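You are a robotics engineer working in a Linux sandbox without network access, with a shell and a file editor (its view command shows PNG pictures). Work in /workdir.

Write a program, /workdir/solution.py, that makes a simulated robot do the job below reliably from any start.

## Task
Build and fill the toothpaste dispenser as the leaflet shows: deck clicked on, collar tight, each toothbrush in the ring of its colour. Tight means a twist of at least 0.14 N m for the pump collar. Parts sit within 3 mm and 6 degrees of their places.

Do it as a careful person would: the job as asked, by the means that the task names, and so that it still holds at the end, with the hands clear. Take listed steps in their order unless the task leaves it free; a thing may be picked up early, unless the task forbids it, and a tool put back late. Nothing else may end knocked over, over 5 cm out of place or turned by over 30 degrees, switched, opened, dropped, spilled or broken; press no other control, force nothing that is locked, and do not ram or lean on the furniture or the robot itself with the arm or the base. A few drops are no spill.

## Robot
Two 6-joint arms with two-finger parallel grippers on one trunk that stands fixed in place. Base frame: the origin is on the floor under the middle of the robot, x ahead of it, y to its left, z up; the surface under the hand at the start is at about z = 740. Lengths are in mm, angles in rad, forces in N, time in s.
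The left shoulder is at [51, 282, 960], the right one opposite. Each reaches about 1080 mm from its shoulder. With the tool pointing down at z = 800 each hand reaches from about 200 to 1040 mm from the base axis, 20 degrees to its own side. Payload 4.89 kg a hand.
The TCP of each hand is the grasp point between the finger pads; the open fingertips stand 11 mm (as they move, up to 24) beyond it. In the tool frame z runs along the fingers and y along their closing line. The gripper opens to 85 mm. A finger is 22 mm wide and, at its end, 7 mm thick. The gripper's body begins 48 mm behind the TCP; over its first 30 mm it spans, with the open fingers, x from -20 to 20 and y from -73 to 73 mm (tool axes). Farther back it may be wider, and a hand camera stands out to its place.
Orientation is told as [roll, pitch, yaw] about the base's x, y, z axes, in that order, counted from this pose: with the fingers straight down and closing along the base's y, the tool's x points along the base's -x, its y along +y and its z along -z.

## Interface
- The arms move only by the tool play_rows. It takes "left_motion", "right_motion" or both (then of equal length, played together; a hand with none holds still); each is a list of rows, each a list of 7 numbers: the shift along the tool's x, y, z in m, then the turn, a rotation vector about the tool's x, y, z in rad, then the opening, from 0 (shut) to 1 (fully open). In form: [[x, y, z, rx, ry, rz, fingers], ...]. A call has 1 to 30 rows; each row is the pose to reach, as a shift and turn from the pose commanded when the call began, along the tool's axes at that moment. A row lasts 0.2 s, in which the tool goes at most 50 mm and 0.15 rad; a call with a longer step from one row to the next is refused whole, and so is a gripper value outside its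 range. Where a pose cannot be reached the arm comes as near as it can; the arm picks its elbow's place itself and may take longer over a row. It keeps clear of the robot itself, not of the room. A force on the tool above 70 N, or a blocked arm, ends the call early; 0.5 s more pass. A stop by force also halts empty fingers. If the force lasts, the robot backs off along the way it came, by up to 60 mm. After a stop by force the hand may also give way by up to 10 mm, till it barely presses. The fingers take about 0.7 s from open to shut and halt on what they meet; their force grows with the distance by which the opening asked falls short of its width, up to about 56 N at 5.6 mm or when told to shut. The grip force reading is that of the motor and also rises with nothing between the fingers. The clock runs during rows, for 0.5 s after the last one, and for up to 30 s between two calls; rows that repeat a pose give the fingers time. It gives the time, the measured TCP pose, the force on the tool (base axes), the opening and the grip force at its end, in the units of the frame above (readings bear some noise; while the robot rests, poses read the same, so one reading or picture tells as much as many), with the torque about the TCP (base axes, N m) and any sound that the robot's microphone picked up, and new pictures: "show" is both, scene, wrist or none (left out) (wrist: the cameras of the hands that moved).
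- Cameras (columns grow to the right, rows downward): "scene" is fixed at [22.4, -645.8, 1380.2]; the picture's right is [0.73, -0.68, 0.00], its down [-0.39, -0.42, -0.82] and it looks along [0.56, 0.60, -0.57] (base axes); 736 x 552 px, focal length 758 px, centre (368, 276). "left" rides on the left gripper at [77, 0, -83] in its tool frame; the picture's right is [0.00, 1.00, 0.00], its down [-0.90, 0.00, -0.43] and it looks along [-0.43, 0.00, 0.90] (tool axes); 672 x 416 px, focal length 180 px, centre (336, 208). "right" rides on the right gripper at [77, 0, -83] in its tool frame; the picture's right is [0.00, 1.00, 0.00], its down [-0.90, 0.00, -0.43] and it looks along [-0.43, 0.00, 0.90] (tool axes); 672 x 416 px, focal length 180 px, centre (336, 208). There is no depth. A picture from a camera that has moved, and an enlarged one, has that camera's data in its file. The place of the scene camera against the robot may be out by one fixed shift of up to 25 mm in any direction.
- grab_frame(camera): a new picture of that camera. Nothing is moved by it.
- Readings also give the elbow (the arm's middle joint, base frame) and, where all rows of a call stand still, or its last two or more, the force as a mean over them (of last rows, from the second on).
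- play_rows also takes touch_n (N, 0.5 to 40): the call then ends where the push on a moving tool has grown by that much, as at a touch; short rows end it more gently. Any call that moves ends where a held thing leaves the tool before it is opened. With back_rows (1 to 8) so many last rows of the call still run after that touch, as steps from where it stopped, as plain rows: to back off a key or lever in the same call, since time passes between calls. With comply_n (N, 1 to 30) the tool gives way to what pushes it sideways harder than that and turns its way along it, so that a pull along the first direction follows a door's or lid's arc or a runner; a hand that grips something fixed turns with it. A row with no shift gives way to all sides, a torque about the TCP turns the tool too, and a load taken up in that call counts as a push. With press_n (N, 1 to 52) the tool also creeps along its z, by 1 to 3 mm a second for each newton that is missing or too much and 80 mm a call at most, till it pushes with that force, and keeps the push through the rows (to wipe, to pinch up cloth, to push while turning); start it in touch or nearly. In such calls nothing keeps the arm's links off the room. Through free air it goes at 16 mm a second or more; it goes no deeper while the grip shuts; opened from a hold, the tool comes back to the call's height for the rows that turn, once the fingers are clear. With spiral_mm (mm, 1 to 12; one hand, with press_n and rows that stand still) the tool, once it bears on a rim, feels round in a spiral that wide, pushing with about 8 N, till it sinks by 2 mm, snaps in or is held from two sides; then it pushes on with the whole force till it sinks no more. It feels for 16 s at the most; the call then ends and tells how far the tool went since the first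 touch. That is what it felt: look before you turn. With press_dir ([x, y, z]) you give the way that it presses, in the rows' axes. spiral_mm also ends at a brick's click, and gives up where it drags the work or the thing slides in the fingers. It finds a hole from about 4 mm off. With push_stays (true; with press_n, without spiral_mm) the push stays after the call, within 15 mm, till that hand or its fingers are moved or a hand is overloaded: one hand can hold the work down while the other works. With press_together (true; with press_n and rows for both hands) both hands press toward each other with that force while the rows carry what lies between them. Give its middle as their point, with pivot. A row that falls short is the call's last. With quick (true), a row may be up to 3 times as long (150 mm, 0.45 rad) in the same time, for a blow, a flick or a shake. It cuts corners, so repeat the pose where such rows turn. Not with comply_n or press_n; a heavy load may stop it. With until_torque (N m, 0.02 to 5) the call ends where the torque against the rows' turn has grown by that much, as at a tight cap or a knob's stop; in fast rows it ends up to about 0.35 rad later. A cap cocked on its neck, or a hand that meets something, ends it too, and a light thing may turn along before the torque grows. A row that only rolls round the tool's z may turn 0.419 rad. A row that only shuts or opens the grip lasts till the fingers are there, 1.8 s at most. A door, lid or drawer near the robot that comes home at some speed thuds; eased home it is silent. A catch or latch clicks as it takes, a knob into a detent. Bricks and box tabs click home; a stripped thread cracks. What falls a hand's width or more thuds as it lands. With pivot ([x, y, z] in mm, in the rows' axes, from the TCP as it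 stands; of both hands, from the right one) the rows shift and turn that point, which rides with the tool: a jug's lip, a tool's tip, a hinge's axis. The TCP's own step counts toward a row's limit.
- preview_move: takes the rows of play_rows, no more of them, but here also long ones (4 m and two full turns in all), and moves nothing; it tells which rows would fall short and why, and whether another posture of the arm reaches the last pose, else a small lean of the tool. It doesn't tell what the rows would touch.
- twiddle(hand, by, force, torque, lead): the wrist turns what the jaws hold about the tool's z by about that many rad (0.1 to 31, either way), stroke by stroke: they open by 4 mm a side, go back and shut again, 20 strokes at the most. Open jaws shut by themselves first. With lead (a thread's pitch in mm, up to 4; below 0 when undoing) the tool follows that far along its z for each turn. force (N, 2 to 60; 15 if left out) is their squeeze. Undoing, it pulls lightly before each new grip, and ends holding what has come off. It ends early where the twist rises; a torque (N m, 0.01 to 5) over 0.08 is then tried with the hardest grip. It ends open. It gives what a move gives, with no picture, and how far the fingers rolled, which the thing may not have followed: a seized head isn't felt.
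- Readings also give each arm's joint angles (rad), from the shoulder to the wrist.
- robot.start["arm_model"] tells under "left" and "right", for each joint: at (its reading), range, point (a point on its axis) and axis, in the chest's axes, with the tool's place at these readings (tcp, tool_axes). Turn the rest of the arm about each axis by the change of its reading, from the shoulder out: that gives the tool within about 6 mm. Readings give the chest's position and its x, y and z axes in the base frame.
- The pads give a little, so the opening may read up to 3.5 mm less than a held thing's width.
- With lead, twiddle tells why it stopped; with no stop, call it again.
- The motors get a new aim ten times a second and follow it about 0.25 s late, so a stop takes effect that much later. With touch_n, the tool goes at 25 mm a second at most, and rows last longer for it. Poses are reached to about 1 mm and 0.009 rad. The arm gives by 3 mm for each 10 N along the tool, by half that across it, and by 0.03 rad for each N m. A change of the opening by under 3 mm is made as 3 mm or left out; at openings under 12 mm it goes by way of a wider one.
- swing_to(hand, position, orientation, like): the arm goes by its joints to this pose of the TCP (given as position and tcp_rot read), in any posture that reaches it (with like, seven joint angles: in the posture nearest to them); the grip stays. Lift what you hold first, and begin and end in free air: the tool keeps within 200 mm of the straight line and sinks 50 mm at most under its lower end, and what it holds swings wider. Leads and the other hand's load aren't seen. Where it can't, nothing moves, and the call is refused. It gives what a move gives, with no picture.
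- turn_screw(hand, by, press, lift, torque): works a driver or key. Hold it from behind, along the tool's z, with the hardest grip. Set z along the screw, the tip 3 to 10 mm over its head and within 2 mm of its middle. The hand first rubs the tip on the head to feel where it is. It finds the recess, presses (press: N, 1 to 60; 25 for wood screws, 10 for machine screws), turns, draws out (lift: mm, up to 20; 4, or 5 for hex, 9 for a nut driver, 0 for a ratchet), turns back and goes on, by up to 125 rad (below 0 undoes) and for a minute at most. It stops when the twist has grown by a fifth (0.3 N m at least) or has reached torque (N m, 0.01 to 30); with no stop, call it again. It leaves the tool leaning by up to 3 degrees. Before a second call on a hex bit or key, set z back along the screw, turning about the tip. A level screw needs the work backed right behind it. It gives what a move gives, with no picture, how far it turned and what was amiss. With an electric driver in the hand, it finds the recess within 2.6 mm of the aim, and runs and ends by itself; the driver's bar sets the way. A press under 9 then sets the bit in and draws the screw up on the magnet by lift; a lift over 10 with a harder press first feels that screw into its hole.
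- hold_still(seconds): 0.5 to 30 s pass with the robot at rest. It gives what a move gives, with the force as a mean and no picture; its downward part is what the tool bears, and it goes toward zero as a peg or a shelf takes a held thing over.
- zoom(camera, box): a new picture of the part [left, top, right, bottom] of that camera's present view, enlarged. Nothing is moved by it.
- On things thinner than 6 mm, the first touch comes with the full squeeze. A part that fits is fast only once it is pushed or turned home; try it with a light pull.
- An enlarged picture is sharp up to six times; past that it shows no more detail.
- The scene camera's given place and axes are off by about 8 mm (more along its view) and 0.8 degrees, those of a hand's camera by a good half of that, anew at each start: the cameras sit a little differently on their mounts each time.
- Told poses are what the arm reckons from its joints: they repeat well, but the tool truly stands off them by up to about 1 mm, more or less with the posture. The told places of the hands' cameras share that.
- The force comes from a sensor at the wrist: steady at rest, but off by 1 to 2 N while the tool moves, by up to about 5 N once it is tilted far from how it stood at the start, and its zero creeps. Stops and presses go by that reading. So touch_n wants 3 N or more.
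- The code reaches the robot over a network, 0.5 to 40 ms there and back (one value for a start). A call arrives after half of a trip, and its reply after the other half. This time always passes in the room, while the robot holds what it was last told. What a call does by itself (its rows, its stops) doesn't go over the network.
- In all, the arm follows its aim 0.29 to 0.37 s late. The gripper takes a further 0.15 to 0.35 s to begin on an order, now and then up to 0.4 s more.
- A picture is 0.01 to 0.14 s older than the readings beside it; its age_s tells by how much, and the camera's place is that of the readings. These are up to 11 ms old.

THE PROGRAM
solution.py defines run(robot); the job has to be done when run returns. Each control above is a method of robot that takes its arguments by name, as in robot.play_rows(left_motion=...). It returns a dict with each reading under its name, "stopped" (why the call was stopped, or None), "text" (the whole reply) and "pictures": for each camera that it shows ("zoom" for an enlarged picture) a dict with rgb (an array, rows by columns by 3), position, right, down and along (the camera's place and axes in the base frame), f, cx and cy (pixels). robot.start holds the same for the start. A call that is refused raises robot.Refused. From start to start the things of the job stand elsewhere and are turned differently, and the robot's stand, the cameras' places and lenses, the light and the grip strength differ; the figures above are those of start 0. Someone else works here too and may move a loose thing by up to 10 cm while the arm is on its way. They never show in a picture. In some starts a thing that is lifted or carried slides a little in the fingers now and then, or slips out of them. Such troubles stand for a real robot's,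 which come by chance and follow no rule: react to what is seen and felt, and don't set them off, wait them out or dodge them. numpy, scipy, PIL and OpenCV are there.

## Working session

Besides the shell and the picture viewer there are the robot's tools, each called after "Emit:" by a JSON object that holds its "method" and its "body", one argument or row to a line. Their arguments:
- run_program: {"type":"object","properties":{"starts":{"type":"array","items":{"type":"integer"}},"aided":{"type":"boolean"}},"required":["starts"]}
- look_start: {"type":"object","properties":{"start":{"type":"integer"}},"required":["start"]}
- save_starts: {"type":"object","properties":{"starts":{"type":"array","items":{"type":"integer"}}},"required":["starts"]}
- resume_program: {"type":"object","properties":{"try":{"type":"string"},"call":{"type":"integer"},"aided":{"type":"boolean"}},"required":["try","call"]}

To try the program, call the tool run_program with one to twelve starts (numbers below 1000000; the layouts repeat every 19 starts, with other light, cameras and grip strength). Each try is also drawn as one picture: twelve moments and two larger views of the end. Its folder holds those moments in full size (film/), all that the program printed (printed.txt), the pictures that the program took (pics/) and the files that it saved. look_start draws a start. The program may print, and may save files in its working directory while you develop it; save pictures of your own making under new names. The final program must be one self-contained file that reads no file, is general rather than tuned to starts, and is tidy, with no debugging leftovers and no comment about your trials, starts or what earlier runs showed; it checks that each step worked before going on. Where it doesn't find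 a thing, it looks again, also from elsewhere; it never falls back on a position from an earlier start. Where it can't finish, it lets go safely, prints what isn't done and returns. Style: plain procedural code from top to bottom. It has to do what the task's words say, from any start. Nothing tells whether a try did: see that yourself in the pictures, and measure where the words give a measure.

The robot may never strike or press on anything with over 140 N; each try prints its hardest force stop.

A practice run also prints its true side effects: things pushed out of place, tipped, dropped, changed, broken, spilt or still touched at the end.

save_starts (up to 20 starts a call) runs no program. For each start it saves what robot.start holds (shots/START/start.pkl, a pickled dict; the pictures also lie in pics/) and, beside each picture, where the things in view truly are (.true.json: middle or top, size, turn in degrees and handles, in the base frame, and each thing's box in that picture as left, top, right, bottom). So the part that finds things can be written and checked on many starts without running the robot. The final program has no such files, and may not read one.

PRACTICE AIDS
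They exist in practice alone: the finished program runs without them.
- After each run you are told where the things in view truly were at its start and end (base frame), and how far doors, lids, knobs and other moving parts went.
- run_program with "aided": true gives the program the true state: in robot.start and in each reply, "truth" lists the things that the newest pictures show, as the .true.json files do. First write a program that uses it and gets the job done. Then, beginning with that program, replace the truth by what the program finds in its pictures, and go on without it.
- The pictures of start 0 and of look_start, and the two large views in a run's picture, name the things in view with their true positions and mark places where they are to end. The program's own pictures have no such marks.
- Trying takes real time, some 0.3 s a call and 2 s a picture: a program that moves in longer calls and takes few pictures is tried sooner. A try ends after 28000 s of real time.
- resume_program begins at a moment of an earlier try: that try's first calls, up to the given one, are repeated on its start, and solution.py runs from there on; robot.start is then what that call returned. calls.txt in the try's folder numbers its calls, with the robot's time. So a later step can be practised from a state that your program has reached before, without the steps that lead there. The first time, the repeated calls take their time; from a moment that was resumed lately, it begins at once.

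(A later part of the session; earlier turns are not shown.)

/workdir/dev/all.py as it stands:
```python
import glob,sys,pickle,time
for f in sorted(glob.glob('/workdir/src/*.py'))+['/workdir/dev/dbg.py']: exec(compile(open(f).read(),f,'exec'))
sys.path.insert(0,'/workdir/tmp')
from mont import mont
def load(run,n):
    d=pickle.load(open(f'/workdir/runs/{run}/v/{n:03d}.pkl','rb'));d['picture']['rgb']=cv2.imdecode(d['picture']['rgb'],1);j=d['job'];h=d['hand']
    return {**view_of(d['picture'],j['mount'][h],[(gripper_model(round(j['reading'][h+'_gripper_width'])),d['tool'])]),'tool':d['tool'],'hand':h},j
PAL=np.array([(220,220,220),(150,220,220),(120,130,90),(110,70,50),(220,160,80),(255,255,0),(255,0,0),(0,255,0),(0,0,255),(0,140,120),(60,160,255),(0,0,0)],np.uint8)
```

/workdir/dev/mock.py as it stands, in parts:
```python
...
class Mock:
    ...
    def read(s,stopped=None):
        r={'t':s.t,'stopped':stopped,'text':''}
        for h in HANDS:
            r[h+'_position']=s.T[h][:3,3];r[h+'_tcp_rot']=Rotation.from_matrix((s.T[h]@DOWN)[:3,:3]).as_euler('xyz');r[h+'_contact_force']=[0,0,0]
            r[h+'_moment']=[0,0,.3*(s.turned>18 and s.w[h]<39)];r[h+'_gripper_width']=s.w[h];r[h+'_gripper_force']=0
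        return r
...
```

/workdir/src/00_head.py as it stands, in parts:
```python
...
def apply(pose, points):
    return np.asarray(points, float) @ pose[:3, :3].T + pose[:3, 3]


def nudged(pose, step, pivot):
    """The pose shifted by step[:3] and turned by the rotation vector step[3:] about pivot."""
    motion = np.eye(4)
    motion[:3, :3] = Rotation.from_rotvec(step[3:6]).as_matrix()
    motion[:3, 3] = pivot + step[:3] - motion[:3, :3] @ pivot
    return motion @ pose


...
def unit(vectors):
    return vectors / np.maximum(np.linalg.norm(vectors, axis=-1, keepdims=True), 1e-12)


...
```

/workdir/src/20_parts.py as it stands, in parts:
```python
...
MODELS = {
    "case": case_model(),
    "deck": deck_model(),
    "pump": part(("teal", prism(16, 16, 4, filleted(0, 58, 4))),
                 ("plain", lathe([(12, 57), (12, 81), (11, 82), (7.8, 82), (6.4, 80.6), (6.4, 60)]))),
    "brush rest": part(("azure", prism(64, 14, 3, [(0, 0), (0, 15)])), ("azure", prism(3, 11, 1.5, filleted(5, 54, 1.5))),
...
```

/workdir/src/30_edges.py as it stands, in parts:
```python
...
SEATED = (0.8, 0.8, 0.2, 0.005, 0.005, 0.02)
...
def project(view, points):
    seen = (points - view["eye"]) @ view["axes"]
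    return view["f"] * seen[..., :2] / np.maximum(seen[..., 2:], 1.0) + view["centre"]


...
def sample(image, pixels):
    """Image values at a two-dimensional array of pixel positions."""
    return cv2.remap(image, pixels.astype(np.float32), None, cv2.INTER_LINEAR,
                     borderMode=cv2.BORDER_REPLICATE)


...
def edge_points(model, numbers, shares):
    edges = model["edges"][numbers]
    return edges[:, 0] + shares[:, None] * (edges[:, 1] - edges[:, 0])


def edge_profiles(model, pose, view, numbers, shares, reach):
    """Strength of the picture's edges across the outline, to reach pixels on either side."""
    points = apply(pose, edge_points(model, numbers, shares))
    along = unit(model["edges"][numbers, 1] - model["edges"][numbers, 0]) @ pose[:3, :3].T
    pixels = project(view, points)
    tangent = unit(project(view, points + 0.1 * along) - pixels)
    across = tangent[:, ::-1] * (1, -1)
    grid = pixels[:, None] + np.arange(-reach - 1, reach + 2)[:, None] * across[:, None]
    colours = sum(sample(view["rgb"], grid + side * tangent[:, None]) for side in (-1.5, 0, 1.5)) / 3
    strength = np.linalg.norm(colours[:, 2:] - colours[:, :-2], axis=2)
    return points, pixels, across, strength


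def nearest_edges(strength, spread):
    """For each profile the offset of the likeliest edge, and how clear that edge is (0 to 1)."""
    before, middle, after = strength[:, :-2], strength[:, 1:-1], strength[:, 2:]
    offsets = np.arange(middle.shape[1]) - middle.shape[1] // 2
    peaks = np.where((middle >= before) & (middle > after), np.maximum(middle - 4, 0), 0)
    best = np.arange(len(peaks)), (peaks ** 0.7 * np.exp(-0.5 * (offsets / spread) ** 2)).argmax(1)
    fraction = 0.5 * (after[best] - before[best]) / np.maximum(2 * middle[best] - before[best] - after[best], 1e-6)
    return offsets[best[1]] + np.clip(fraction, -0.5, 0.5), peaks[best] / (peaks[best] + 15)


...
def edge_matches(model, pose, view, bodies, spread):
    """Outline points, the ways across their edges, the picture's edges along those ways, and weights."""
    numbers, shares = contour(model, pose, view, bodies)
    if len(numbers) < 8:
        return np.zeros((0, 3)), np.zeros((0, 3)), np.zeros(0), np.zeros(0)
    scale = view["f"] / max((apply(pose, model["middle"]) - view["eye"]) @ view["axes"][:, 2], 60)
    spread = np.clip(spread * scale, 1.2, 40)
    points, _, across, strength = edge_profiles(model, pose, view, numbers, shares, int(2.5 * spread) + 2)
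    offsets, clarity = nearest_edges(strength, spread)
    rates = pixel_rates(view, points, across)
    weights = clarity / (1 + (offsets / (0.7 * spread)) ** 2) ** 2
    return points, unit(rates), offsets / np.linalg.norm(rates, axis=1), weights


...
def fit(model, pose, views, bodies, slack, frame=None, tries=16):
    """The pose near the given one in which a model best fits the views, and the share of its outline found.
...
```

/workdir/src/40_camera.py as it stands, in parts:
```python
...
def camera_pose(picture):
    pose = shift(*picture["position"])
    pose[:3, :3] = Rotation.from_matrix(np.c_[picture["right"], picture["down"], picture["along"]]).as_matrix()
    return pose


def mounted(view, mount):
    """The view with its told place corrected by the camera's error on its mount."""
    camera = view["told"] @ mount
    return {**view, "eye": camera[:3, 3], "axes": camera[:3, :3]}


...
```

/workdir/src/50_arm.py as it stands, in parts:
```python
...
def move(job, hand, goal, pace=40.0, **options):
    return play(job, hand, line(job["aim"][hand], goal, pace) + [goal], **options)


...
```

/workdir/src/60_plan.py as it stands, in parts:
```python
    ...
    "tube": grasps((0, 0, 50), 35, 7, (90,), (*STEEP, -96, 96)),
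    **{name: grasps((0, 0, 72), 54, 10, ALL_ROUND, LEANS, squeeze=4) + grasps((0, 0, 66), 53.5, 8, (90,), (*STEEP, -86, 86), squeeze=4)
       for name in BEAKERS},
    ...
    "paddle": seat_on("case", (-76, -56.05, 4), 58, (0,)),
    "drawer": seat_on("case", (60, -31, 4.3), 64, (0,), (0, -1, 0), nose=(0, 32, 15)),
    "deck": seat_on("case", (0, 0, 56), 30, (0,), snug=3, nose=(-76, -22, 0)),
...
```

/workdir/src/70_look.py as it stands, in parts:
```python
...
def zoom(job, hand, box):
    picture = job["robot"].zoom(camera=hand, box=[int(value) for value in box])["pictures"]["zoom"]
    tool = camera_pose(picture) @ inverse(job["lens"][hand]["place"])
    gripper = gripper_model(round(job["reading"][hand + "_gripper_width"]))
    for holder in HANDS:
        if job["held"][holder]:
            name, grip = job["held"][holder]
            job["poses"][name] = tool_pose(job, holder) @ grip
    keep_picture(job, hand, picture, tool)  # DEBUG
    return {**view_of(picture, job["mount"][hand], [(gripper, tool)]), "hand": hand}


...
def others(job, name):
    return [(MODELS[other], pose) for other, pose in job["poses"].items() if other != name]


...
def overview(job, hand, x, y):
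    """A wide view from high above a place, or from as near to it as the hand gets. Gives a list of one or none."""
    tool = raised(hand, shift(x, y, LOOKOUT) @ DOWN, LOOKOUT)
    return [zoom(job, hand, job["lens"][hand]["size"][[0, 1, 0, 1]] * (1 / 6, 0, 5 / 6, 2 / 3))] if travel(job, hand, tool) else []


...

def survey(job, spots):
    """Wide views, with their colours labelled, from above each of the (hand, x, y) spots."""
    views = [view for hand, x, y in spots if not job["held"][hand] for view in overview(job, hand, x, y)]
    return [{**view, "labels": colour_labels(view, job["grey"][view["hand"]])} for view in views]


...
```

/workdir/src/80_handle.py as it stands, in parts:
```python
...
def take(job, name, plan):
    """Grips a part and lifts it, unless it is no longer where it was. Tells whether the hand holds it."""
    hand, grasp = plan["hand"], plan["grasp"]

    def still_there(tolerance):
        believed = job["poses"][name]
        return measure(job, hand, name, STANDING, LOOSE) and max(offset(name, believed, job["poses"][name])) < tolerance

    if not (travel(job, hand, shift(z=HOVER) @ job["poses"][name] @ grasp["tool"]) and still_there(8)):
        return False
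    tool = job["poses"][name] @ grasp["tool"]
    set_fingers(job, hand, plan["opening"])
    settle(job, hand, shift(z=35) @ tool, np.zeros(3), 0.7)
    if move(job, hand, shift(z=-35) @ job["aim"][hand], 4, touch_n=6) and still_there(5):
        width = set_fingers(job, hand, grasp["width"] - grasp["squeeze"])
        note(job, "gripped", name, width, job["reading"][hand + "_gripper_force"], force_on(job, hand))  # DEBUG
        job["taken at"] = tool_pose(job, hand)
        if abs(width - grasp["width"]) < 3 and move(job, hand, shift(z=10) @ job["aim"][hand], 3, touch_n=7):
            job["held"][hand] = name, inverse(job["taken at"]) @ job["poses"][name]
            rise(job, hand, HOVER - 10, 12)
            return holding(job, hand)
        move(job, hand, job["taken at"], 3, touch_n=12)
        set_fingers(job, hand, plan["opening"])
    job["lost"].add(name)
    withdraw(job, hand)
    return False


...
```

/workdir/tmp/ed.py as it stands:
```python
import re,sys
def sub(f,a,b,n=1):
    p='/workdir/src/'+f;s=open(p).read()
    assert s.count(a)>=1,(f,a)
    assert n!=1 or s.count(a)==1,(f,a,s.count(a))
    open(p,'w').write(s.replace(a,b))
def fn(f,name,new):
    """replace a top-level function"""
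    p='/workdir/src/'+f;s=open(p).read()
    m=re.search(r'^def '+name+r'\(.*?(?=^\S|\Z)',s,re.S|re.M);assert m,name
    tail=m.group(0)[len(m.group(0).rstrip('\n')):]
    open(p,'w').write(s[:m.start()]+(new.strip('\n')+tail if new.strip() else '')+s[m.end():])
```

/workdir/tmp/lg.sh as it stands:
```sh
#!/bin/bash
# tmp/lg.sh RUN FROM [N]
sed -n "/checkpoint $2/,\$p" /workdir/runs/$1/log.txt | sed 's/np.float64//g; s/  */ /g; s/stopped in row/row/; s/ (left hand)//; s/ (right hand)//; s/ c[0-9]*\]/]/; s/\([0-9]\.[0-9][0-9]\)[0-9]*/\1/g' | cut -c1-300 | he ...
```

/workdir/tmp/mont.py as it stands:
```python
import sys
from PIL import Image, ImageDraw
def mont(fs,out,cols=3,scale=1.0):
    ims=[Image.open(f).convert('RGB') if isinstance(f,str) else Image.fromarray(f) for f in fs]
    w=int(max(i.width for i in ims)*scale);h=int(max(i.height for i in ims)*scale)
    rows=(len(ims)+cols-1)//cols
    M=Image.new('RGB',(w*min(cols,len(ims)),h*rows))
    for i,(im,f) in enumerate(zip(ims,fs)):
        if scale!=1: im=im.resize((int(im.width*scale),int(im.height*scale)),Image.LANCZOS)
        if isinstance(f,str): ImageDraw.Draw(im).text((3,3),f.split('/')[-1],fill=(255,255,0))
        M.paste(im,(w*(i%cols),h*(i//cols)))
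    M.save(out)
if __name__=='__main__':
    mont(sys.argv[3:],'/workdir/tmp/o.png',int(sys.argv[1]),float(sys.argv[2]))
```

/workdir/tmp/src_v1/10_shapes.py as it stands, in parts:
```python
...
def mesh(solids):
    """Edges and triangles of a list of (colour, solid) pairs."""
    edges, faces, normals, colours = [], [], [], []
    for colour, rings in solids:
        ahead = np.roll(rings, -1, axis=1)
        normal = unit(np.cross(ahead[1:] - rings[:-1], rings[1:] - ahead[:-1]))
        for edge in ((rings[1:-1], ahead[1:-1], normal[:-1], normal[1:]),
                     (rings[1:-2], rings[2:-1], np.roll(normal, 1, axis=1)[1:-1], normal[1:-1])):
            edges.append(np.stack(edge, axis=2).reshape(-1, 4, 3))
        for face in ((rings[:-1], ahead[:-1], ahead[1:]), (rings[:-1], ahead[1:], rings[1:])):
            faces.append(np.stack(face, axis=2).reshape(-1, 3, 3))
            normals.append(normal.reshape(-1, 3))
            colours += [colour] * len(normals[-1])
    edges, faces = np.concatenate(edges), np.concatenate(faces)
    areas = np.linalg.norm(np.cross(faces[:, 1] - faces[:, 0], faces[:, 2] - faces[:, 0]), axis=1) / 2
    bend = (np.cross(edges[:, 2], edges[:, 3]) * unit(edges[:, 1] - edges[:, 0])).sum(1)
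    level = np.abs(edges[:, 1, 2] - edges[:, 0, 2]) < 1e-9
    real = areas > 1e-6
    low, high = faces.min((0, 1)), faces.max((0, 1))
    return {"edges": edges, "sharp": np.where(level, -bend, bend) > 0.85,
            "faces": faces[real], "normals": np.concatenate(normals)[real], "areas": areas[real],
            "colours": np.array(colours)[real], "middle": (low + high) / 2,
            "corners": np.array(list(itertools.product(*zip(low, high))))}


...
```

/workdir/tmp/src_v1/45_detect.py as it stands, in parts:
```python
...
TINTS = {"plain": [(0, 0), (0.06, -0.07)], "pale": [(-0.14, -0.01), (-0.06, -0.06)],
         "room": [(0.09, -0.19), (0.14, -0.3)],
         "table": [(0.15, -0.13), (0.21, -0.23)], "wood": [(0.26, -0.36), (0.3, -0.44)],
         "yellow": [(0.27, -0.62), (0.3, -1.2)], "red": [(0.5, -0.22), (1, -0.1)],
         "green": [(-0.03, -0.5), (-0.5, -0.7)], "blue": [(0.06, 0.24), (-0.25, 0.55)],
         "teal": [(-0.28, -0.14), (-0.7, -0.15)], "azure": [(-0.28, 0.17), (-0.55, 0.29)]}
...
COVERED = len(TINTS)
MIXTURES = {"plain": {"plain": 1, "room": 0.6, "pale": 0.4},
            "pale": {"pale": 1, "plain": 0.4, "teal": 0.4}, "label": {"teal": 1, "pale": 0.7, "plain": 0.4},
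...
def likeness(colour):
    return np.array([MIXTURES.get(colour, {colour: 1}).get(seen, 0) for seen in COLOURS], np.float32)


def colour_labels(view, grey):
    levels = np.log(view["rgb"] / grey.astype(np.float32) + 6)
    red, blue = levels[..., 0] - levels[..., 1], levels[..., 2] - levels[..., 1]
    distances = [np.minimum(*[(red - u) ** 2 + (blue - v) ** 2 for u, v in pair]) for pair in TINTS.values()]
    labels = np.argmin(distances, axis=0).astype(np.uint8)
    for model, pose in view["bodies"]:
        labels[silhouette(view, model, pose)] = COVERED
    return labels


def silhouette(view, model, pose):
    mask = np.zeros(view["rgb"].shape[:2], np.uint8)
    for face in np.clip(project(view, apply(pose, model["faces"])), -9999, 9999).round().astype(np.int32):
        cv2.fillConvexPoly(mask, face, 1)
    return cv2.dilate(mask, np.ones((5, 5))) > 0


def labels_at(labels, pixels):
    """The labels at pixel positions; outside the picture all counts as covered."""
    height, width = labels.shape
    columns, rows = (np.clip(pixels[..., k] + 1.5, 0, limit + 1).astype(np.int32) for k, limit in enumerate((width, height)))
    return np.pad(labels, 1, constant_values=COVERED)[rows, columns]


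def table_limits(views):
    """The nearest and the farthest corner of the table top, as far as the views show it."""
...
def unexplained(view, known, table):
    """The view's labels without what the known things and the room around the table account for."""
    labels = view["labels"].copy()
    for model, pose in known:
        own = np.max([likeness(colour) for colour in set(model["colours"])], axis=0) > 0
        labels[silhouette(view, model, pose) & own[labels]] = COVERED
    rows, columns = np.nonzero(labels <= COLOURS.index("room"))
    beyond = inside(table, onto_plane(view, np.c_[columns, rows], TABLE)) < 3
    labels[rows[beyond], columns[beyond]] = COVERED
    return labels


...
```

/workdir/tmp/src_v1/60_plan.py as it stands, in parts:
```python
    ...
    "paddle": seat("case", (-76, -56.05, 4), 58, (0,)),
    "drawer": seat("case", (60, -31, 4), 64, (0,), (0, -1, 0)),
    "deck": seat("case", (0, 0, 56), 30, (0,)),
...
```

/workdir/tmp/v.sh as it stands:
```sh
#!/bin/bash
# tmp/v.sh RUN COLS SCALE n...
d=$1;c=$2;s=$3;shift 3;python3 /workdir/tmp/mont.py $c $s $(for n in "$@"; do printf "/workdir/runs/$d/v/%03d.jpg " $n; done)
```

```bash
cd /workdir; for s in 1 2 4 7; do echo == $s; tmp/lg.sh 022_start$s tube 22; done; echo == 3; tmp/lg.sh 022_start3 "soap t" 26
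```

```text
== 1
[1044s] ## checkpoint tube t 1044.5
[1044s] === transfer tube left 5.5 57 [ 0. 11.58 61.58 180. 45. 90. ] pump
[1058s] fit#138 tube [0.49 0.51] d [ 0.34 -1. 0. ] [-0. -0. 0.26]
[1066s] fit#139 tube [0.38 0.41] d [0.41 0.45 0. ] [ 0. -0. -0.1]
[1069s] gripped tube 30.1 33.7 [1.1 1.2 3.6]
[1090s] identify tube 0.17 [ 567.28 251.25 761.5 96.3 -0. -107.96]
[1090s] === transfer tube left 6.3 48 [ 0. 11.58 61.58 180. 45. 90. ] pump
[1099s] fit#143 tube [0.15 0.15] d [-1.94 0.01 0. ] [ 0. -0. 6.42]
[1113s] identify tube 0.18 [ 569.28 285.64 761.5 96.3 -0. -103.67]
[1113s] === transfer tube right 11.8 57 [ 0. 9.39 63.41 180. 35. 90. ] pump
[1128s] > right hand out of reach, approached as far as the arm can: row 19 (row 19: the arm would meet the robot's body; short by 40.0 mm and 0.07 rad)
[1130s] lag right [ 50.97 -44.98 52.52]
[1130s] TRAVEL FAILED right False [507.03 300.78 818.88 180. -61.3 -13.67]
[1130s] === transfer tube right 11.8 57 [ 0. 9.39 63.41 180. 35. 90. ] pump
[1132s] > right hand out of reach, approached as far as the arm can: row 3 (row 3: the arm would meet the robot's body; short by 8.0 mm and 0.01 rad)
[1133s] lag right [ 44.77 -38.48 50.22]
[1133s] TRAVEL FAILED right False [507.03 300.78 818.88 180. -61.3 -13.67]
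[1133s] === transfer tube right 11.8 57 [ 0. 9.39 63.41 180. 35. 90. ] pump
[1134s] > right hand out of reach, approached as far as the arm can: row 2 (row 2: the arm would meet the robot's body; short by 6.0 mm and 0.01 rad)
[1135s] lag right [ 44.77 -38.48 50.22]
[1135s] TRAVEL FAILED right False [507.03 300.78 818.88 180. -61.3 -13.67]
[1135s] === transfer tube right 11.8 57 [ 0. 9.39 63.41 180. 35. 90. ] pump
== 2
[1047s] ## checkpoint tube t 1047.1
[1047s] === transfer tube left 5.3 57 [ 0. 11.58 61.58 180. 45. 90. ] pump
[1064s] lag left [-2.35 2.01 -4.06]
[1065s] fit#137 tube [0.41 0.46] d [-0.16 0.38 0. ] [-0. -0. -0.21]
[1072s] fit#138 tube [0.31 0.38] d [ 0.02 -0.88 2.32] [ 0.15 0.11 -0.01]
[1075s] gripped tube 30.4 38.1 [-0.4 -1.2 2.9]
[1094s] identify tube 0.29 [667.45 162.21 761.5 96.3 0. -11.44]
[1094s] === transfer tube left 5.3 57 [ 0. 11.58 61.58 180. 45. 90. ] pump
[1101s] fit#142 tube [0.34 0.46] d [ 0.59 1.96 -4.24] [ 0.64 -0.49 -0.08]
[1107s] fit#143 tube [0.34 0.39] d [ 0.3 -0.11 2.45] [-0.65 0.25 -0.03]
[1110s] gripped tube 30.4 38.5 [-1.6 -2.2 2.5]
[1129s] identify tube 0.29 [666.27 163.77 761.5 96.3 0. -10.19]
[1129s] === transfer tube left 5.3 57 [ 0. 11.58 61.58 180. 45. 90. ] pump
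[1136s] fit#147 tube [0.34 0.47] d [-0. 2.58 -5.59] [ 1.24 -0.4 -0.46]
[1143s] fit#148 tube [0.37 0.4 ] d [0.03 0.6 0. ] [ 0. -0. -0.26]
[1146s] gripped tube 30.0 39.1 [-1.5 -2.6 4.9]
[1164s] identify tube 0.28 [667.02 164.41 761.5 96.3 0. -9.09]
[1164s] === transfer tube left 5.3 57 [ 0. 11.58 61.58 180. 45. 90. ] pump
[1172s] fit#152 tube [0.36 0.48] d [-0.26 2.66 -5.47] [ 1.36 -0.29 -0.63]
[1179s] fit#153 tube [0.38 0.43] d [-0.15 0.77 0. ] [ 0. -0. -0.2]
[1182s] gripped tube 30.4 39.0 [-1.2 -2.6 4.9]
[1201s] identify tube 0.27 [667.78 164.46 761.5 96.3 0. -8.23]
== 4
[1049s] ## checkpoint tube t 1049.2
[1049s] === transfer tube left 5.3 57 [ 0. 13.41 59.39 180. 55. 90. ] pump
[1058s] lag right [0.8 0.7 2.1]
[1066s] fit#133 tube [0.51 0.5 ] d [ 0.05 -0.95 0. ] [ 0. 0. -0.77]
[1073s] fit#134 tube [0.46 0.49] d [0.12 0.11 0. ] [ 0. -0. -0.09]
[1076s] gripped tube 31.4 29.9 [-0.1 -0.4 0.6]
[1087s] lag left [-1.68 -1.58 -0.1 ]
[1095s] identify tube 0.32 [468.04 226.71 761.5 96.3 0. 50.4 ]
[1095s] === transfer tube left 5.3 57 [ 0. 13.41 59.39 180. 55. 90. ] pump
[1100s] fit#138 tube [0.47 0.52] d [ 0.14 -0.41 0. ] [-0. -0. 0.01]
[1106s] fit#139 tube [0.46 0.47] d [ 0.14 -0.09 0. ] [ 0. -0. -0.02]
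[1108s] gripped tube 31.4 29.6 [-0.5 -0.2 0.5]
[1125s] identify tube 0.29 [466.28 224.68 761.5 96.3 0. 51.73]
[1125s] === transfer tube left 5.3 57 [ 0. 13.41 59.39 180. 55. 90. ] pump
[1130s] fit#143 tube [0.48 0.49] d [ 0.13 -0.74 0. ] [-0. 0. -0.38]
[1136s] fit#144 tube [0.45 0.45] d [ 0.04 -0.05 0. ] [-0. -0. -0.01]
[1139s] gripped tube 31.4 29.8 [-1.1 -0.3 -0.4]
[1156s] identify tube 0.32 [464.97 223.22 761.5 96.3 0. 51.54]
[1156s] === transfer tube left 5.3 57 [ 0. 13.41 59.39 180. 55. 90. ] pump
[1161s] fit#148 tube [0.43 0.51] d [-1.05 0.68 -3.1 ] [-0.09 -0.87 0.14]
[1168s] fit#149 tube [0.38 0.47] d [0.23 0.11 1.85] [-0.25 -0.22 -0.02]
[1171s] gripped tube 31.4 29.7 [-1.3 -0.6 2.7]
== 7
[986s] ## checkpoint tube t 985.8
[986s] === transfer tube left 5.2 57 [ 0. 11.58 61.58 180. 45. 90. ] pump
[996s] lag right [-1. 2. 1.7]
[1003s] fit#132 tube [0.48 0.49] d [ 0.09 -1.76 0. ] [-0. 0. -0.43]
[1009s] lag left [-1.7 -0.53 -1.12]
[1012s] fit#133 tube [0.38 0.44] d [-0.95 -1.62 -2.66] [ 1.9 -0.17 0.11]
[1015s] gripped tube 29.9 34.9 [1.4 0.8 1.6]
[1033s] identify tube 0.18 [487.32 422.28 761.5 96.3 0. 168.72]
[1033s] === transfer tube left 5.2 57 [ 0. 11.58 61.58 180. 45. 90. ] pump
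[1040s] fit#137 tube [0.16 0.17] d [1.94 0.64 0. ] [-0. -0. 0.17]
[1054s] identify tube 0.18 [461.72 435.08 761.5 96.3 0. 165.8 ]
[1054s] === transfer tube left 5.2 57 [ 0. 11.58 61.58 180. 45. 90. ] pump
[1061s] fit#141 tube [0.17 0.18] d [1.77 0.96 0. ] [ 0. -0. -0.13]
[1068s] fit#142 tube [0.13 0.46] d [-6.55 4.03 -6.39] [0.11 0.27 2.91]
[1084s] identify tube 0.25 [461.2 443.52 761.5 96.3 0. 168.78]
[1084s] === transfer tube left 5.2 57 [ 0. 11.58 61.58 180. 45. 90. ] pump
[1091s] fit#146 tube [0.33 0.53] d [-0.03 -4.2 -7.84] [0.82 0.02 0.2 ]
== 3
[879s] ## checkpoint soap t 878.7
[879s] === transfer soap right 0.2 74 [ -0. -0. 30.85 -180. 0. -90. ] soap holder
[885s] fit#104 soap [0.7 0.71] d [ 0.04 -0.1 0. ] [0. 0. 0.94]
[891s] fit#105 soap [0.6 0.6] d [0.22 0.06 0. ] [ 0. 0. -0.]
[893s] gripped soap 52.1 56.8 [-0.8 -0.1 -0.2]
[896s] fit#106 soap [0.52 0.53] d [-0.05 -0.19 0.01] [0.03 0. 0.19]
[902s] fit#107 deck [0.45] d [ 0.02 -0.29 0. ] [ 0. 0. -0.01]
[902s] fit#108 soap holder [0.54] d [ 0.04 0.19 -0.01] [-0.01 -0.04 0.31]
[902s] fit#109 soap [0.4 0.51] d [0.78 1.05 0.52] [0.7 3.33 0.05]
[902s] insert soap [-0. 0.] left 30.56 off [-0.91 2.16 30.56]
[912s] fit#110 deck [0.43] d [ 0.01 -0.05 0. ] [0. 0. 0.06]
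[912s] fit#111 soap holder [0.49] d [ 0.04 0.09 -0.04] [-0.01 -0.05 0.11]
[912s] fit#112 soap [0.45 0.65] d [-0.22 0.04 -0.43] [-0.74 -3.92 0.17]
[912s] insert soap [ 0. -0.] left 4.61 off [0.44 0.08 4.61]
[919s] fit#113 deck [0.48] d [-0.11 0.15 0. ] [ 0. 0. -0.05]
[919s] fit#114 soap holder [0.62] d [-0.09 -0.05 -0.03] [ 0.03 0.16 -0.12]
[919s] fit#115 soap [0.4 0.53] d [-4.76 2.96 12.58] [2.46 5.2 0.69]
[919s] placed soap 13.79 5.65
[919s] === transfer soap right 0.1 74 [ -0. -0. 30.85 -180. 0. -90. ] soap holder
[924s] fit#116 soap [0.39 0.48] d [-1.13 -0.49 4.45] [-0.45 0.22 -0.4 ]
[931s] fit#117 soap [0.29 0.44] d [ 1. 0.79 -6.22] [-0.52 9.74 -1.18]
[943s] lag right [-1.08 1.85 0.4 ]
[948s] identify soap 0.0 [ 485.68 300.14 740. 0. 0. -154.32]
[960s] lag right [ 0.2 0.12 -2. ]
[986s] identify soap 0.0 [494.61 297.17 740. 0. 0. 18.39]
[1029s] identify soap 0.06 [ 584.14 258.07 740. 0. 0. -110.88]
```

```bash
cd /workdir && python3 tmp/mont.py 2 1 runs/022_start1/v/{138,139,143}.jpg runs/022_start2/v/{137,138,147}.jpg; cp tmp/o.png tmp/o1.png; tmp/v.sh 022_start3 2 1 109 112 114 115
```

```text
(no output)
```

View /workdir/tmp/o1.png

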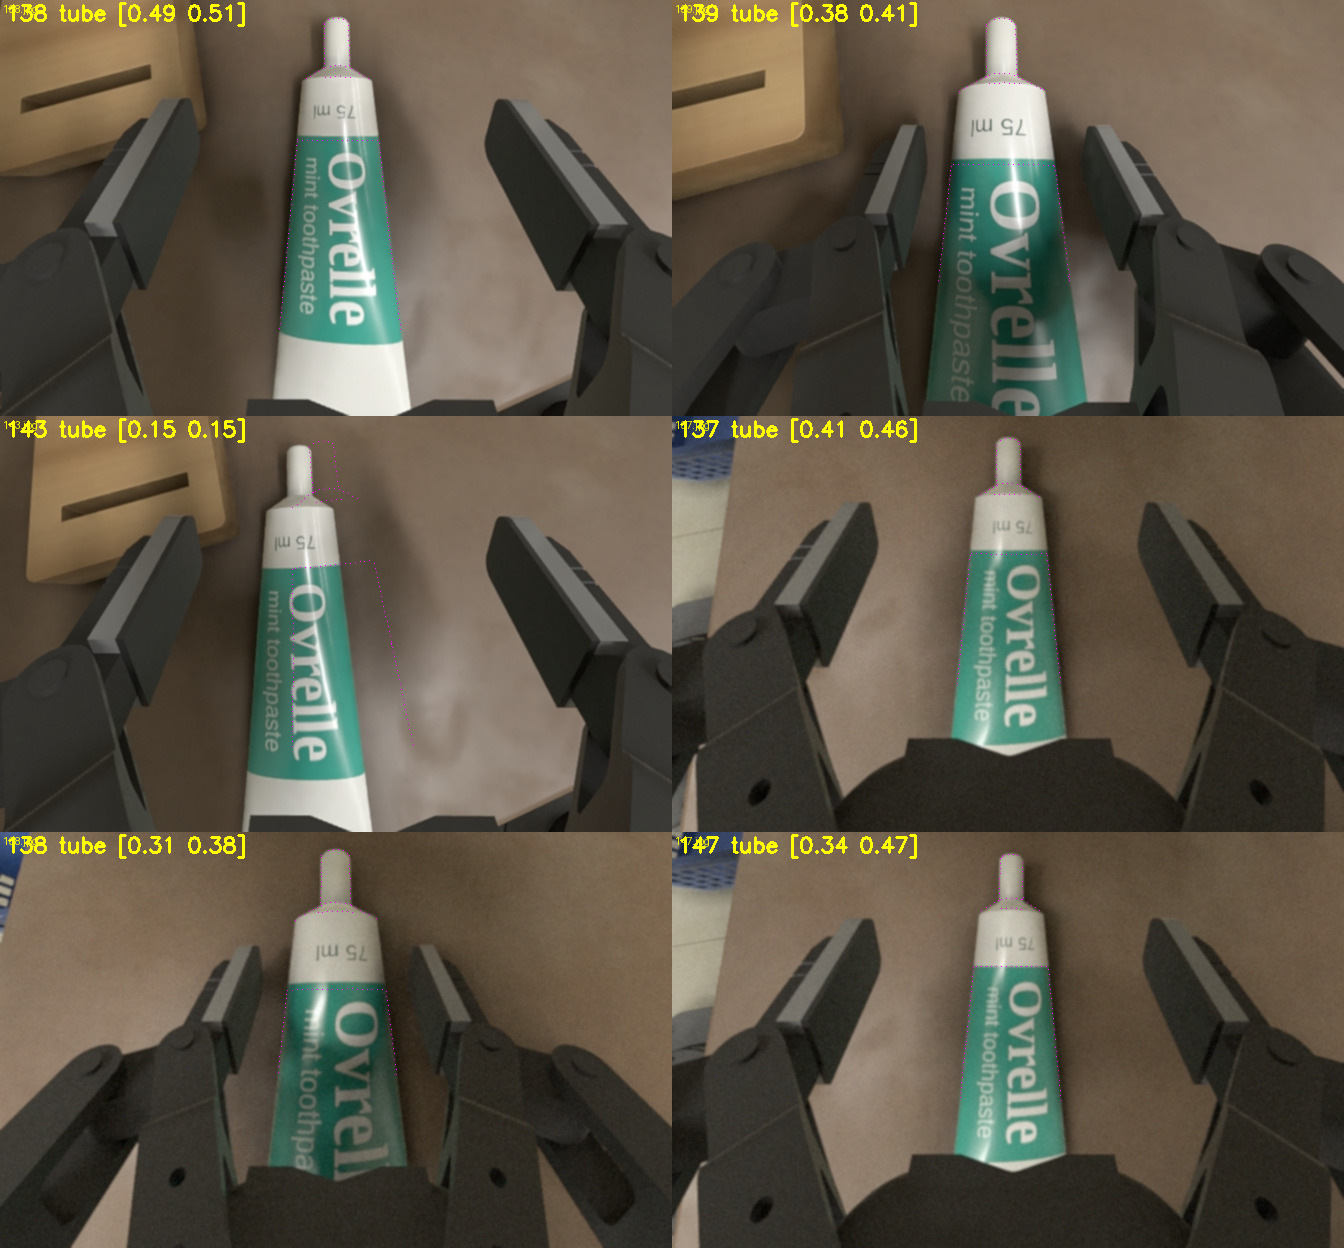

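View /workdir/tmp/o.png

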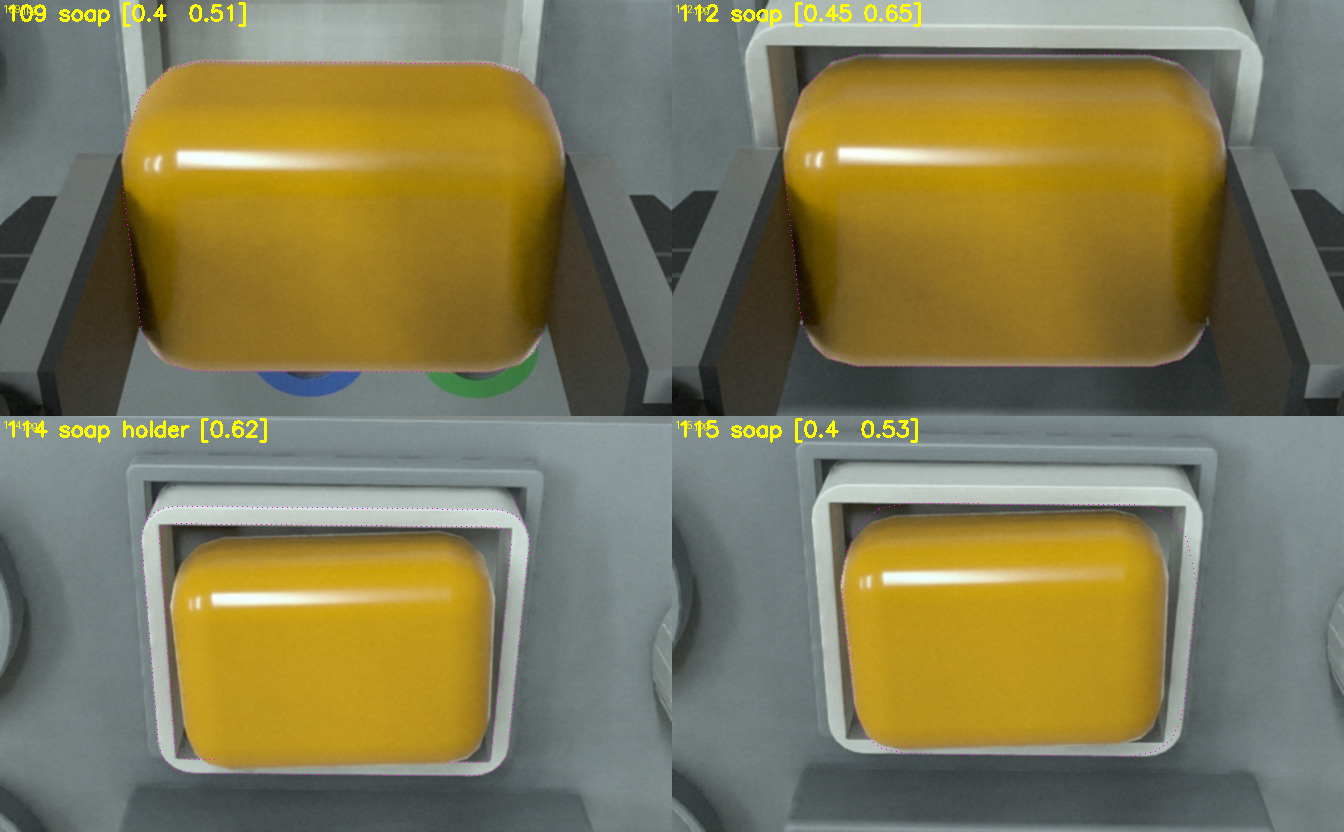

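```bash
cd /workdir && cat > tmp/a.py <<'E'
exec(open('/workdir/dev/all.py').read())
for run,ns in (('022_start1',range(137,147)),('022_start7',range(131,148))):
  for n in ns:
    try: v,j=load(run,n)
    except Exception: continue
    for t in j['reading'].get('truth',[]):
        if t['name']=='mint toothpaste':print(n,round(j['reading']['t']),t['centre'],t['yaw'],t['tilt'],t['size'],t['foot_top_z'])
E
python3 tmp/a.py; tmp/lg.sh 022_start7 tube 40 | tail -n +22; for s in 1 2 3 4 7; do echo == $s $(grep -c insert runs/022_start$s/log.txt) $(grep "insert" runs/022_start$s/log.txt | awk '{print $4}' | uniq -c | tr -s ' \n' ' '); grep -E "final twist 0.[1-9]|identify" runs/022_start$s/log.txt | tail -n +19 | grep -v "tube\|soap 0" | cut -c1-80; done
```

```text
137 1044 [496.0, 258.0, 753.0] -108.0 97 [50.0, 34.0, 155.0] [724.0, 782.0]
138 1058 [496.0, 258.0, 753.0] -108.0 97 [50.0, 34.0, 155.0] [724.0, 782.0]
139 1066 [496.0, 258.0, 753.0] -108.0 97 [50.0, 34.0, 155.0] [724.0, 782.0]
140 1083 [495.0, 273.0, 753.0] -108.0 97 [50.0, 34.0, 155.0] [724.0, 782.0]
141 1086 [495.0, 277.0, 753.0] -107.0 97 [50.0, 34.0, 155.0] [724.0, 782.0]
142 1090 [495.0, 281.0, 753.0] -107.0 97 [50.0, 34.0, 155.0] [724.0, 782.0]
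143 1099 [495.0, 291.0, 753.0] -106.0 97 [50.0, 34.0, 155.0] [724.0, 782.0]
144 1106 [495.0, 301.0, 753.0] -105.0 97 [50.0, 34.0, 155.0] [724.0, 782.0]
145 1110 [494.0, 305.0, 753.0] -105.0 97 [50.0, 34.0, 155.0] [724.0, 782.0]
146 1113 [494.0, 306.0, 753.0] -105.0 97 [50.0, 34.0, 155.0] [724.0, 782.0]
131 986 [521.0, 490.0, 753.0] 172.0 97 [50.0, 34.0, 155.0] [724.0, 782.0]
132 1003 [521.0, 490.0, 753.0] 172.0 97 [50.0, 34.0, 155.0] [724.0, 782.0]
133 1012 [521.0, 490.0, 753.0] 172.0 97 [50.0, 34.0, 155.0] [724.0, 782.0]
134 1026 [510.0, 494.0, 753.0] 171.0 97 [50.0, 34.0, 155.0] [724.0, 782.0]
135 1030 [506.0, 496.0, 753.0] 171.0 97 [50.0, 34.0, 155.0] [724.0, 782.0]
136 1033 [503.0, 498.0, 753.0] 170.0 96 [50.0, 34.0, 155.0] [724.0, 782.0]
137 1040 [495.0, 502.0, 753.0] 169.0 97 [50.0, 34.0, 155.0] [724.0, 782.0]
138 1047 [488.0, 506.0, 753.0] 168.0 97 [50.0, 34.0, 155.0] [724.0, 782.0]
139 1050 [484.0, 508.0, 753.0] 168.0 97 [50.0, 34.0, 155.0] [724.0, 782.0]
140 1054 [481.0, 510.0, 753.0] 167.0 97 [50.0, 34.0, 155.0] [724.0, 782.0]
141 1061 [473.0, 515.0, 753.0] 166.0 97 [50.0, 34.0, 155.0] [724.0, 782.0]
142 1068 [476.0, 518.0, 753.0] 168.0 97 [50.0, 34.0, 155.0] [724.0, 782.0]
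143 1076 [476.0, 518.0, 753.0] 168.0 97 [50.0, 34.0, 155.0] [724.0, 782.0]
144 1080 [476.0, 518.0, 753.0] 168.0 97 [50.0, 34.0, 155.0] [724.0, 782.0]
145 1084 [476.0, 518.0, 753.0] 168.0 97 [50.0, 34.0, 155.0] [724.0, 782.0]
146 1091 [476.0, 518.0, 753.0] 168.0 97 [50.0, 34.0, 155.0] [724.0, 782.0]
== 1 29 2 pump 2 brush 2 paddle 2 deck 2 soap 5 drawer 4 deck 2 collar 4 soap 2 first 2 second
[866s c117] final twist 0.279702458695162
== 2 25 2 pump 2 brush 2 paddle 2 deck 4 drawer 2 deck 3 collar 4 soap 2 first 2 second
[829s c111] final twist 0.2767425961318017
== 3 21 2 pump 2 brush 2 paddle 2 deck 5 drawer 2 deck 2 collar 4 soap
[803s c110] final twist 0.3934302937267566
[836s c115] identify soap holder 0.38 [ 520.59 -396.57  740.      0.      0.    
== 4 26 2 pump 2 brush 4 paddle 2 deck 4 drawer 2 deck 2 collar 4 soap 2 first 2 second
[870s c112] final twist 0.5565073408548311
== 7 23 2 pump 2 brush 2 paddle 5 drawer 2 deck 2 collar 4 soap 2 first 2 second
[341s c75] identify deck 0.25 [900.6  323.39 740.     0.     0.    -9.48]
[806s c107] final twist 0.25662541428506036
```

```bash
cd /workdir && for s in 1 2 3 4 7; do echo == $s; tmp/lg.sh 022_start$s collar 80 | sed -n '/torque grew/,/placed collar/p' | grep -v "fit#.* \(pump\|collar\)" | sed 's/twist \(-\?[0-9.]*\) \(-\?[0-9.]*\).*/\1@\2/; s/^\[[0-9]*s\] //' | tr '\n' ';'; echo; done;  for s in 1 2 3 4 7; do tmp/lg.sh 022_start$s drawer 80 | grep "insert drawer" | cut -d' ' -f4-; echo; done
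```

```text
== 1
> row 5: the torque grew by the amount asked;stroke 240 -160.57 [ 0.11 -0.76 0.81] -0.09 [0.3 0.6 0.9];-0.06@-160.40;0.10@-162.18;0.13@-164.12;0.15@-166.19;0.18@-168.19;0.19@-169.91;0.22@-171.92;0.21@-173.86;0.21@-175.76;0.23@-177.70;0.19@179.88;final twist 0.27;fit#96 deck [0.54] d [-0.21 -0.14 0. ] [ 0. 0. -0.33];placed collar 0.11 0.05;
== 2
> row 6: the torque grew by the amount asked;stroke 240 -160.69 [ 0.14 -0.94 1.34] -0.09 [0.3 0. 0.3];-0.08@-160.40;0.09@-162.00;0.10@-163.89;0.13@-165.90;0.14@-167.79;0.17@-169.97;0.17@-171.92;0.21@-173.69;0.20@-175.87;0.21@-177.59;0.20@-179.77;final twist 0.27;fit#90 deck [0.46] d [ 0.08 -0.31 0. ] [ 0. 0. -0.31];placed collar 0.12 0.03;
== 3
> row 15: the torque grew by the amount asked;stroke 230 149.97 [ 0. -0.5 -0.74] -0.08 [0.2 0.2 0.6];-0.06@150.09;0.09@148.31;0.11@146.31;0.12@144.07;0.16@142.52;0.17@140.40;0.18@138.28;0.20@136.28;0.18@134.39;0.21@132.61;0.22@130.38;0.19@128.54;final twist 0.39;fit#88 deck [0.54] d [-0.63 -0.31 0. ] [ 0. 0. -0.18];placed collar 0.03 0.06;
== 4
> row 6: the torque grew by the amount asked;stroke 240 -161.77 [-0.12 0.03 2.14] -0.10 [-0.4 -0.1 -0.8];-0.07@-161.72;0.11@-163.49;0.11@-165.61;0.13@-167.56;0.15@-169.57;0.16@-171.40;0.18@-173.29;0.19@-175.07;0.21@-177.07;0.18@-179.54;0.21@178.56;0.23@176.79;final twist 0.55;fit#91 deck [0.6] d [-0.44 -0.23 0. ] [ 0. 0. -0.9];placed collar 0.05 0.01;
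== 7
> row 6: the torque grew by the amount asked;stroke 240 -153.47 [ 0.25 -0.58 -0.25] -0.12 [ 0.6 -0.5 0.1];-0.10@-153.18;0.12@-154.67;0.13@-156.79;0.16@-158.91;0.17@-160.97;0.17@-162.92;0.17@-164.81;0.20@-166.70;0.21@-168.59;0.19@-170.83;final twist 0.25;fit#90 deck [0.51] d [ 0.75 -0.04 0. ] [ 0. 0. -0.41];placed collar 0.10 0.02;
[-0. 0.] left 70.33 off [-70.24 -3.58 7.22]
[ 0. -0.] left 65.42 off [-65.3 -3.96 0.3 ]
[-0.6 0. ] left 58.9 off [-58.79 -3.66 -0.69]
[ 0.44 -0.41] left 32.62 off [-32.54 -2.32 0.05]
[-0.05 0.6 ] left 4.67 off [-4.6 -1.15 -0.78]

[-0. 0.] left 71.39 off [-70.74 9.65 10.7 ]
[ 0. -0.] left 58.51 off [-58.25 5.63 -0.85]
[-0.6 0. ] left 34.09 off [-34.02 2.49 -0.33]
[ 0.44 -0.41] left 4.85 off [-4.82 0.57 -0.13]

[-0. 0.] left 69.24 off [-67.41 15.84 12.43]
[ 0. -0.] left 61.82 off [-60.3 13.62 0.1 ]
[-0.6 0. ] left 60.04 off [-58.5 13.52 -0.1 ]
[ 0.44 -0.41] left 28.15 off [-27.41 6.43 0.23]
[-0.05 0.6 ] left 7.55 off [-7.3 1.91 0.21]

[-0. 0.] left 68.73 off [-68.6 4.21 11.67]
[ 0. -0.] left 59.11 off [-59.01 3.44 -0.75]
[-0.6 0. ] left 32.31 off [-32.27 1.63 -0.84]
[ 0.44 -0.41] left 8.56 off [-8.57 0.16 -0.54]

[-0. 0.] left 66.82 off [-61.61 25.87 12.65]
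[ 0. -0.] left 64.91 off [-60.04 24.67 0.36]
[-0.6 0. ] left 58.55 off [-54.52 21.36 -0.35]
[ 0.44 -0.41] left 32.38 off [-30.07 12. -0.63]
[-0.05 0.6 ] left 7.84 off [-7.21 3.08 -0.7 ]
```

```bash
cd /workdir && cp -r src tmp/src_022 && cat > tmp/e.py <<'E'
from ed import *
sub('10_shapes.py','''    edges, faces, normals, colours = [], [], [], []''','''    edges, edge_colours, faces, normals, colours = [], [], [], [], []''')
sub('10_shapes.py','''            edges.append(np.stack(edge, axis=2).reshape(-1, 4, 3))
''','''            edges.append(np.stack(edge, axis=2).reshape(-1, 4, 3))
            edge_colours += [colour] * len(edges[-1])
''')
sub('10_shapes.py','''    return {"edges": edges, "sharp"''','''    return {"edges": edges, "edge_colours": np.array(edge_colours), "sharp"''')
fn('30_edges.py','edge_profiles','''
def edge_profiles(model, pose, view, numbers, shares, reach):
    """The picture's edges across the outline, to reach pixels on either side: their strength and how their colour suits."""
    points = apply(pose, edge_points(model, numbers, shares))
    along = unit(model["edges"][numbers, 1] - model["edges"][numbers, 0]) @ pose[:3, :3].T
    pixels = project(view, points)
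    tangent = unit(project(view, points + 0.1 * along) - pixels)
    across = tangent[:, ::-1] * (1, -1)
    grid = pixels[:, None] + np.arange(-reach - 2, reach + 3)[:, None] * across[:, None]
    colours = sum(sample(view["rgb"], grid[:, 1:-1] + side * tangent[:, None]) for side in (-1.5, 0, 1.5)) / 3
    strength = np.linalg.norm(colours[:, 2:] - colours[:, :-2], axis=2)
    names, which = np.unique(model["edge_colours"][numbers], return_inverse=True)
    own = np.array([likeness(name) for name in names])[which[:, None], labels_at(view["labels"], grid)]
    return points, across, strength, np.clip(2 * np.maximum(own[:, :-6], own[:, 6:]), 0.3, 1)
''')
fn('30_edges.py','nearest_edges','''
def nearest_edges(strength, suits, spread):
    """For each profile the offset of the likeliest edge, and how clear that edge is (0 to 1)."""
    before, middle, after = strength[:, :-2], strength[:, 1:-1], strength[:, 2:]
    offsets = np.arange(middle.shape[1]) - middle.shape[1] // 2
    peaks = np.where((middle >= before) & (middle > after), np.maximum(middle - 4, 0), 0)
    best = np.arange(len(peaks)), (suits * peaks ** 0.7 * np.exp(-0.5 * (offsets / spread) ** 2)).argmax(1)
    fraction = 0.5 * (after[best] - before[best]) / np.maximum(2 * middle[best] - before[best] - after[best], 1e-6)
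    return offsets[best[1]] + np.clip(fraction, -0.5, 0.5), suits[best] * peaks[best] / (peaks[best] + 15)
''')
sub('30_edges.py','''    points, _, across, strength = edge_profiles(model, pose, view, numbers, shares, int(2.5 * spread) + 2)
    offsets, clarity = nearest_edges(strength, spread)''','''    points, across, strength, suits = edge_profiles(model, pose, view, numbers, shares, int(2.5 * spread) + 2)
    offsets, clarity = nearest_edges(strength, suits, spread)''')
fn('45_detect.py','labels_at','''
def labels_at(labels, pixels):
    """The labels at pixel positions; outside the picture all counts as covered."""
    height, width = labels.shape
    columns, rows = np.moveaxis(np.rint(np.clip(pixels, -1, (width, height))).astype(np.int32), -1, 0)
    within = (columns >= 0) & (columns < width) & (rows >= 0) & (rows < height)
    return np.where(within, labels.take(rows * width + columns, mode="clip"), COVERED)
''')
sub('45_detect.py','''MIXTURES = {"plain"''','''MIXTURES = {"any": dict.fromkeys(TINTS, 1), "plain"''')
sub('45_detect.py','''for colour in set(model["colours"])]''','''for colour in set(model["colours"]) - {"any"}]''')
fn('45_detect.py','colour_labels','''
def colour_labels(view, grey):
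    """The colour of each pixel, given the camera's picture of grey. Until that is known, all counts as plain."""
    if grey is None:
        return np.zeros(view["rgb"].shape[:2], np.uint8)
    levels = np.log(view["rgb"] / grey.astype(np.float32) + 6)
    red, blue = levels[..., 0] - levels[..., 1], levels[..., 2] - levels[..., 1]
    distances = [np.minimum(*[(red - u) ** 2 + (blue - v) ** 2 for u, v in pair]) for pair in TINTS.values()]
    labels = np.argmin(distances, axis=0).astype(np.uint8)
    for model, pose in view["bodies"]:
        labels[silhouette(view, model, pose)] = COVERED
    return labels
''')
fn('40_camera.py','view_of','''
def view_of(picture, mount, grey, bodies):
    view = mounted({"rgb": cv2.GaussianBlur(picture["rgb"].astype(np.float32), (0, 0), 0.7),
                    "told": camera_pose(picture), "f": picture["f"], "bodies": bodies,
                    "centre": np.array([picture["cx"], picture["cy"]]) - 0.5}, mount)
    return {**view, "labels": colour_labels(view, grey)}
''')
sub('70_look.py','''    return {**view_of(picture, job["mount"][hand], [(gripper, tool)]), "hand": hand}''','''    return view_of(picture, job["mount"][hand], job["grey"].get(hand), [(gripper, tool)])''')
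fn('70_look.py','survey','''
def survey(job, spots):
    """Wide views from above each of the (hand, x, y) spots."""
    return [view for hand, x, y in spots if not job["held"][hand] for view in overview(job, hand, x, y)]
''')
sub('60_plan.py','(60, -31, 4.3)','(60, -31, 4)')
sub('80_handle.py','''        if abs(width - grasp["width"]) < 3 and move(''','''        if -0.6 * grasp["squeeze"] < width - grasp["width"] < 3 and move(''')
sub('60_plan.py','squeeze=4','squeeze=6',2)
E
cd tmp && python3 e.py; cd ..; sed -i "s/j\['mount'\]\[h\],\[/j['mount'][h],j['grey'].get(h),[/" dev/all.py; grep -h "gripped.*beaker" runs/022*/log.txt
cat > tmp/f1.py <<'E'
exec(open('/workdir/dev/all.py').read())
import re,collections
_ep=edge_profiles
def ep1(*a):
    p,ac,s,su=_ep(*a);return p,ac,s,np.ones_like(su)
R=collections.defaultdict(list)
for run in ('022_start1','022_start2','022_start3','022_start4','022_start7'):
    for l in open(f'runs/{run}/log.txt'):
        m=re.search(r'fit#(\d+) ([a-z ]+) \[(.*?)\] d \[(.*?)\] \[(.*?)\]',l)
        if not m: continue
        n,name=int(m[1]),m[2];v,j=load(run,n);T=j['poses'][name];M=MODELS[name]
        T=nudged(T,np.r_[np.array(m[4].split(),float),np.radians(np.array(m[5].split(),float))],apply(T,M['middle']))
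        f=[]
        for edge_profiles in (ep1,_ep): f.append(fit(M,T,[v],others(j,name),SEATED,tries=0)[1])
        R[name].append((round(f[1]/max(f[0],1e-3),2),round(f[1],2),run[-1],n))
for k,r in R.items(): r.sort();print(k,'median',r[len(r)//2][0],[tuple(map(str,x)) for x in r[:3]])
E
time python3 tmp/f1.py
```

```text
[981s c135] gripped first beaker 53.6 16.5 [ 0.5  0.4 -0.2]
[1018s c143] gripped second beaker 53.6 16.5 [0.4 0.5 0.2]
[983s c132] gripped first beaker 53.6 16.1 [0.2 0.3 0.5]
[1025s c140] gripped second beaker 53.6 17.3 [0.  0.9 1. ]
[984s c132] gripped first beaker 53.1 17.7 [0.1 0.8 0.5]
[1023s c139] gripped second beaker 53.1 18.0 [0.3 0.8 0.8]
[918s c126] gripped first beaker 53.7 17.8 [-0.6 -0.5  2.2]
[957s c133] gripped second beaker 53.7 17.0 [-0.4 -0.5  2.7]
pump median 1.0 [('0.77', '0.39', '1', '30'), ('0.81', '0.38', '3', '29'), ('0.86', '0.3', '4', '30')]
case median 1.0 [('0.9', '0.33', '7', '68'), ('0.92', '0.27', '2', '65'), ('0.95', '0.34', '3', '66')]
brush rest median 1.0 [('0.94', '0.3', '2', '39'), ('0.95', '0.35', '2', '37'), ('0.96', '0.44', '2', '35')]
paddle median 0.99 [('0.93', '0.35', '3', '47'), ('0.95', '0.37', '2', '42'), ('0.95', '0.38', '3', '41')]
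deck median 0.99 [('0.95', '0.39', '2', '87'), ('0.96', '0.37', '4', '99'), ('0.96', '0.38', '2', '84')]
soap median 0.81 [('0.27', '0.17', '3', '112'), ('0.3', '0.15', '3', '116'), ('0.34', '0.18', '4', '111')]
drawer median 0.93 [('0.82', '0.4', '7', '65'), ('0.84', '0.33', '3', '65'), ('0.85', '0.29', '1', '69')]
collar median 0.97 [('0.93', '0.34', '2', '83'), ('0.93', '0.36', '1', '89'), ('0.94', '0.31', '3', '84')]
soap holder median 0.99 [('0.62', '0.0', '3', '91'), ('0.84', '0.47', '1', '105'), ('0.85', '0.46', '3', '97')]
first beaker median 0.98 [('0.89', '0.47', '7', '116'), ('0.9', '0.36', '2', '121'), ('0.9', '0.44', '2', '125')]
second beaker median 0.96 [('0.89', '0.41', '1', '131'), ('0.91', '0.45', '1', '133'), ('0.92', '0.34', '2', '130')]
tube median 0.99 [('0.96', '0.46', '2', '188'), ('0.97', '0.44', '2', '158'), ('0.97', '0.46', '2', '178')]
real	0m43.266s
user	1m15.097s
sys	0m1.413s
```

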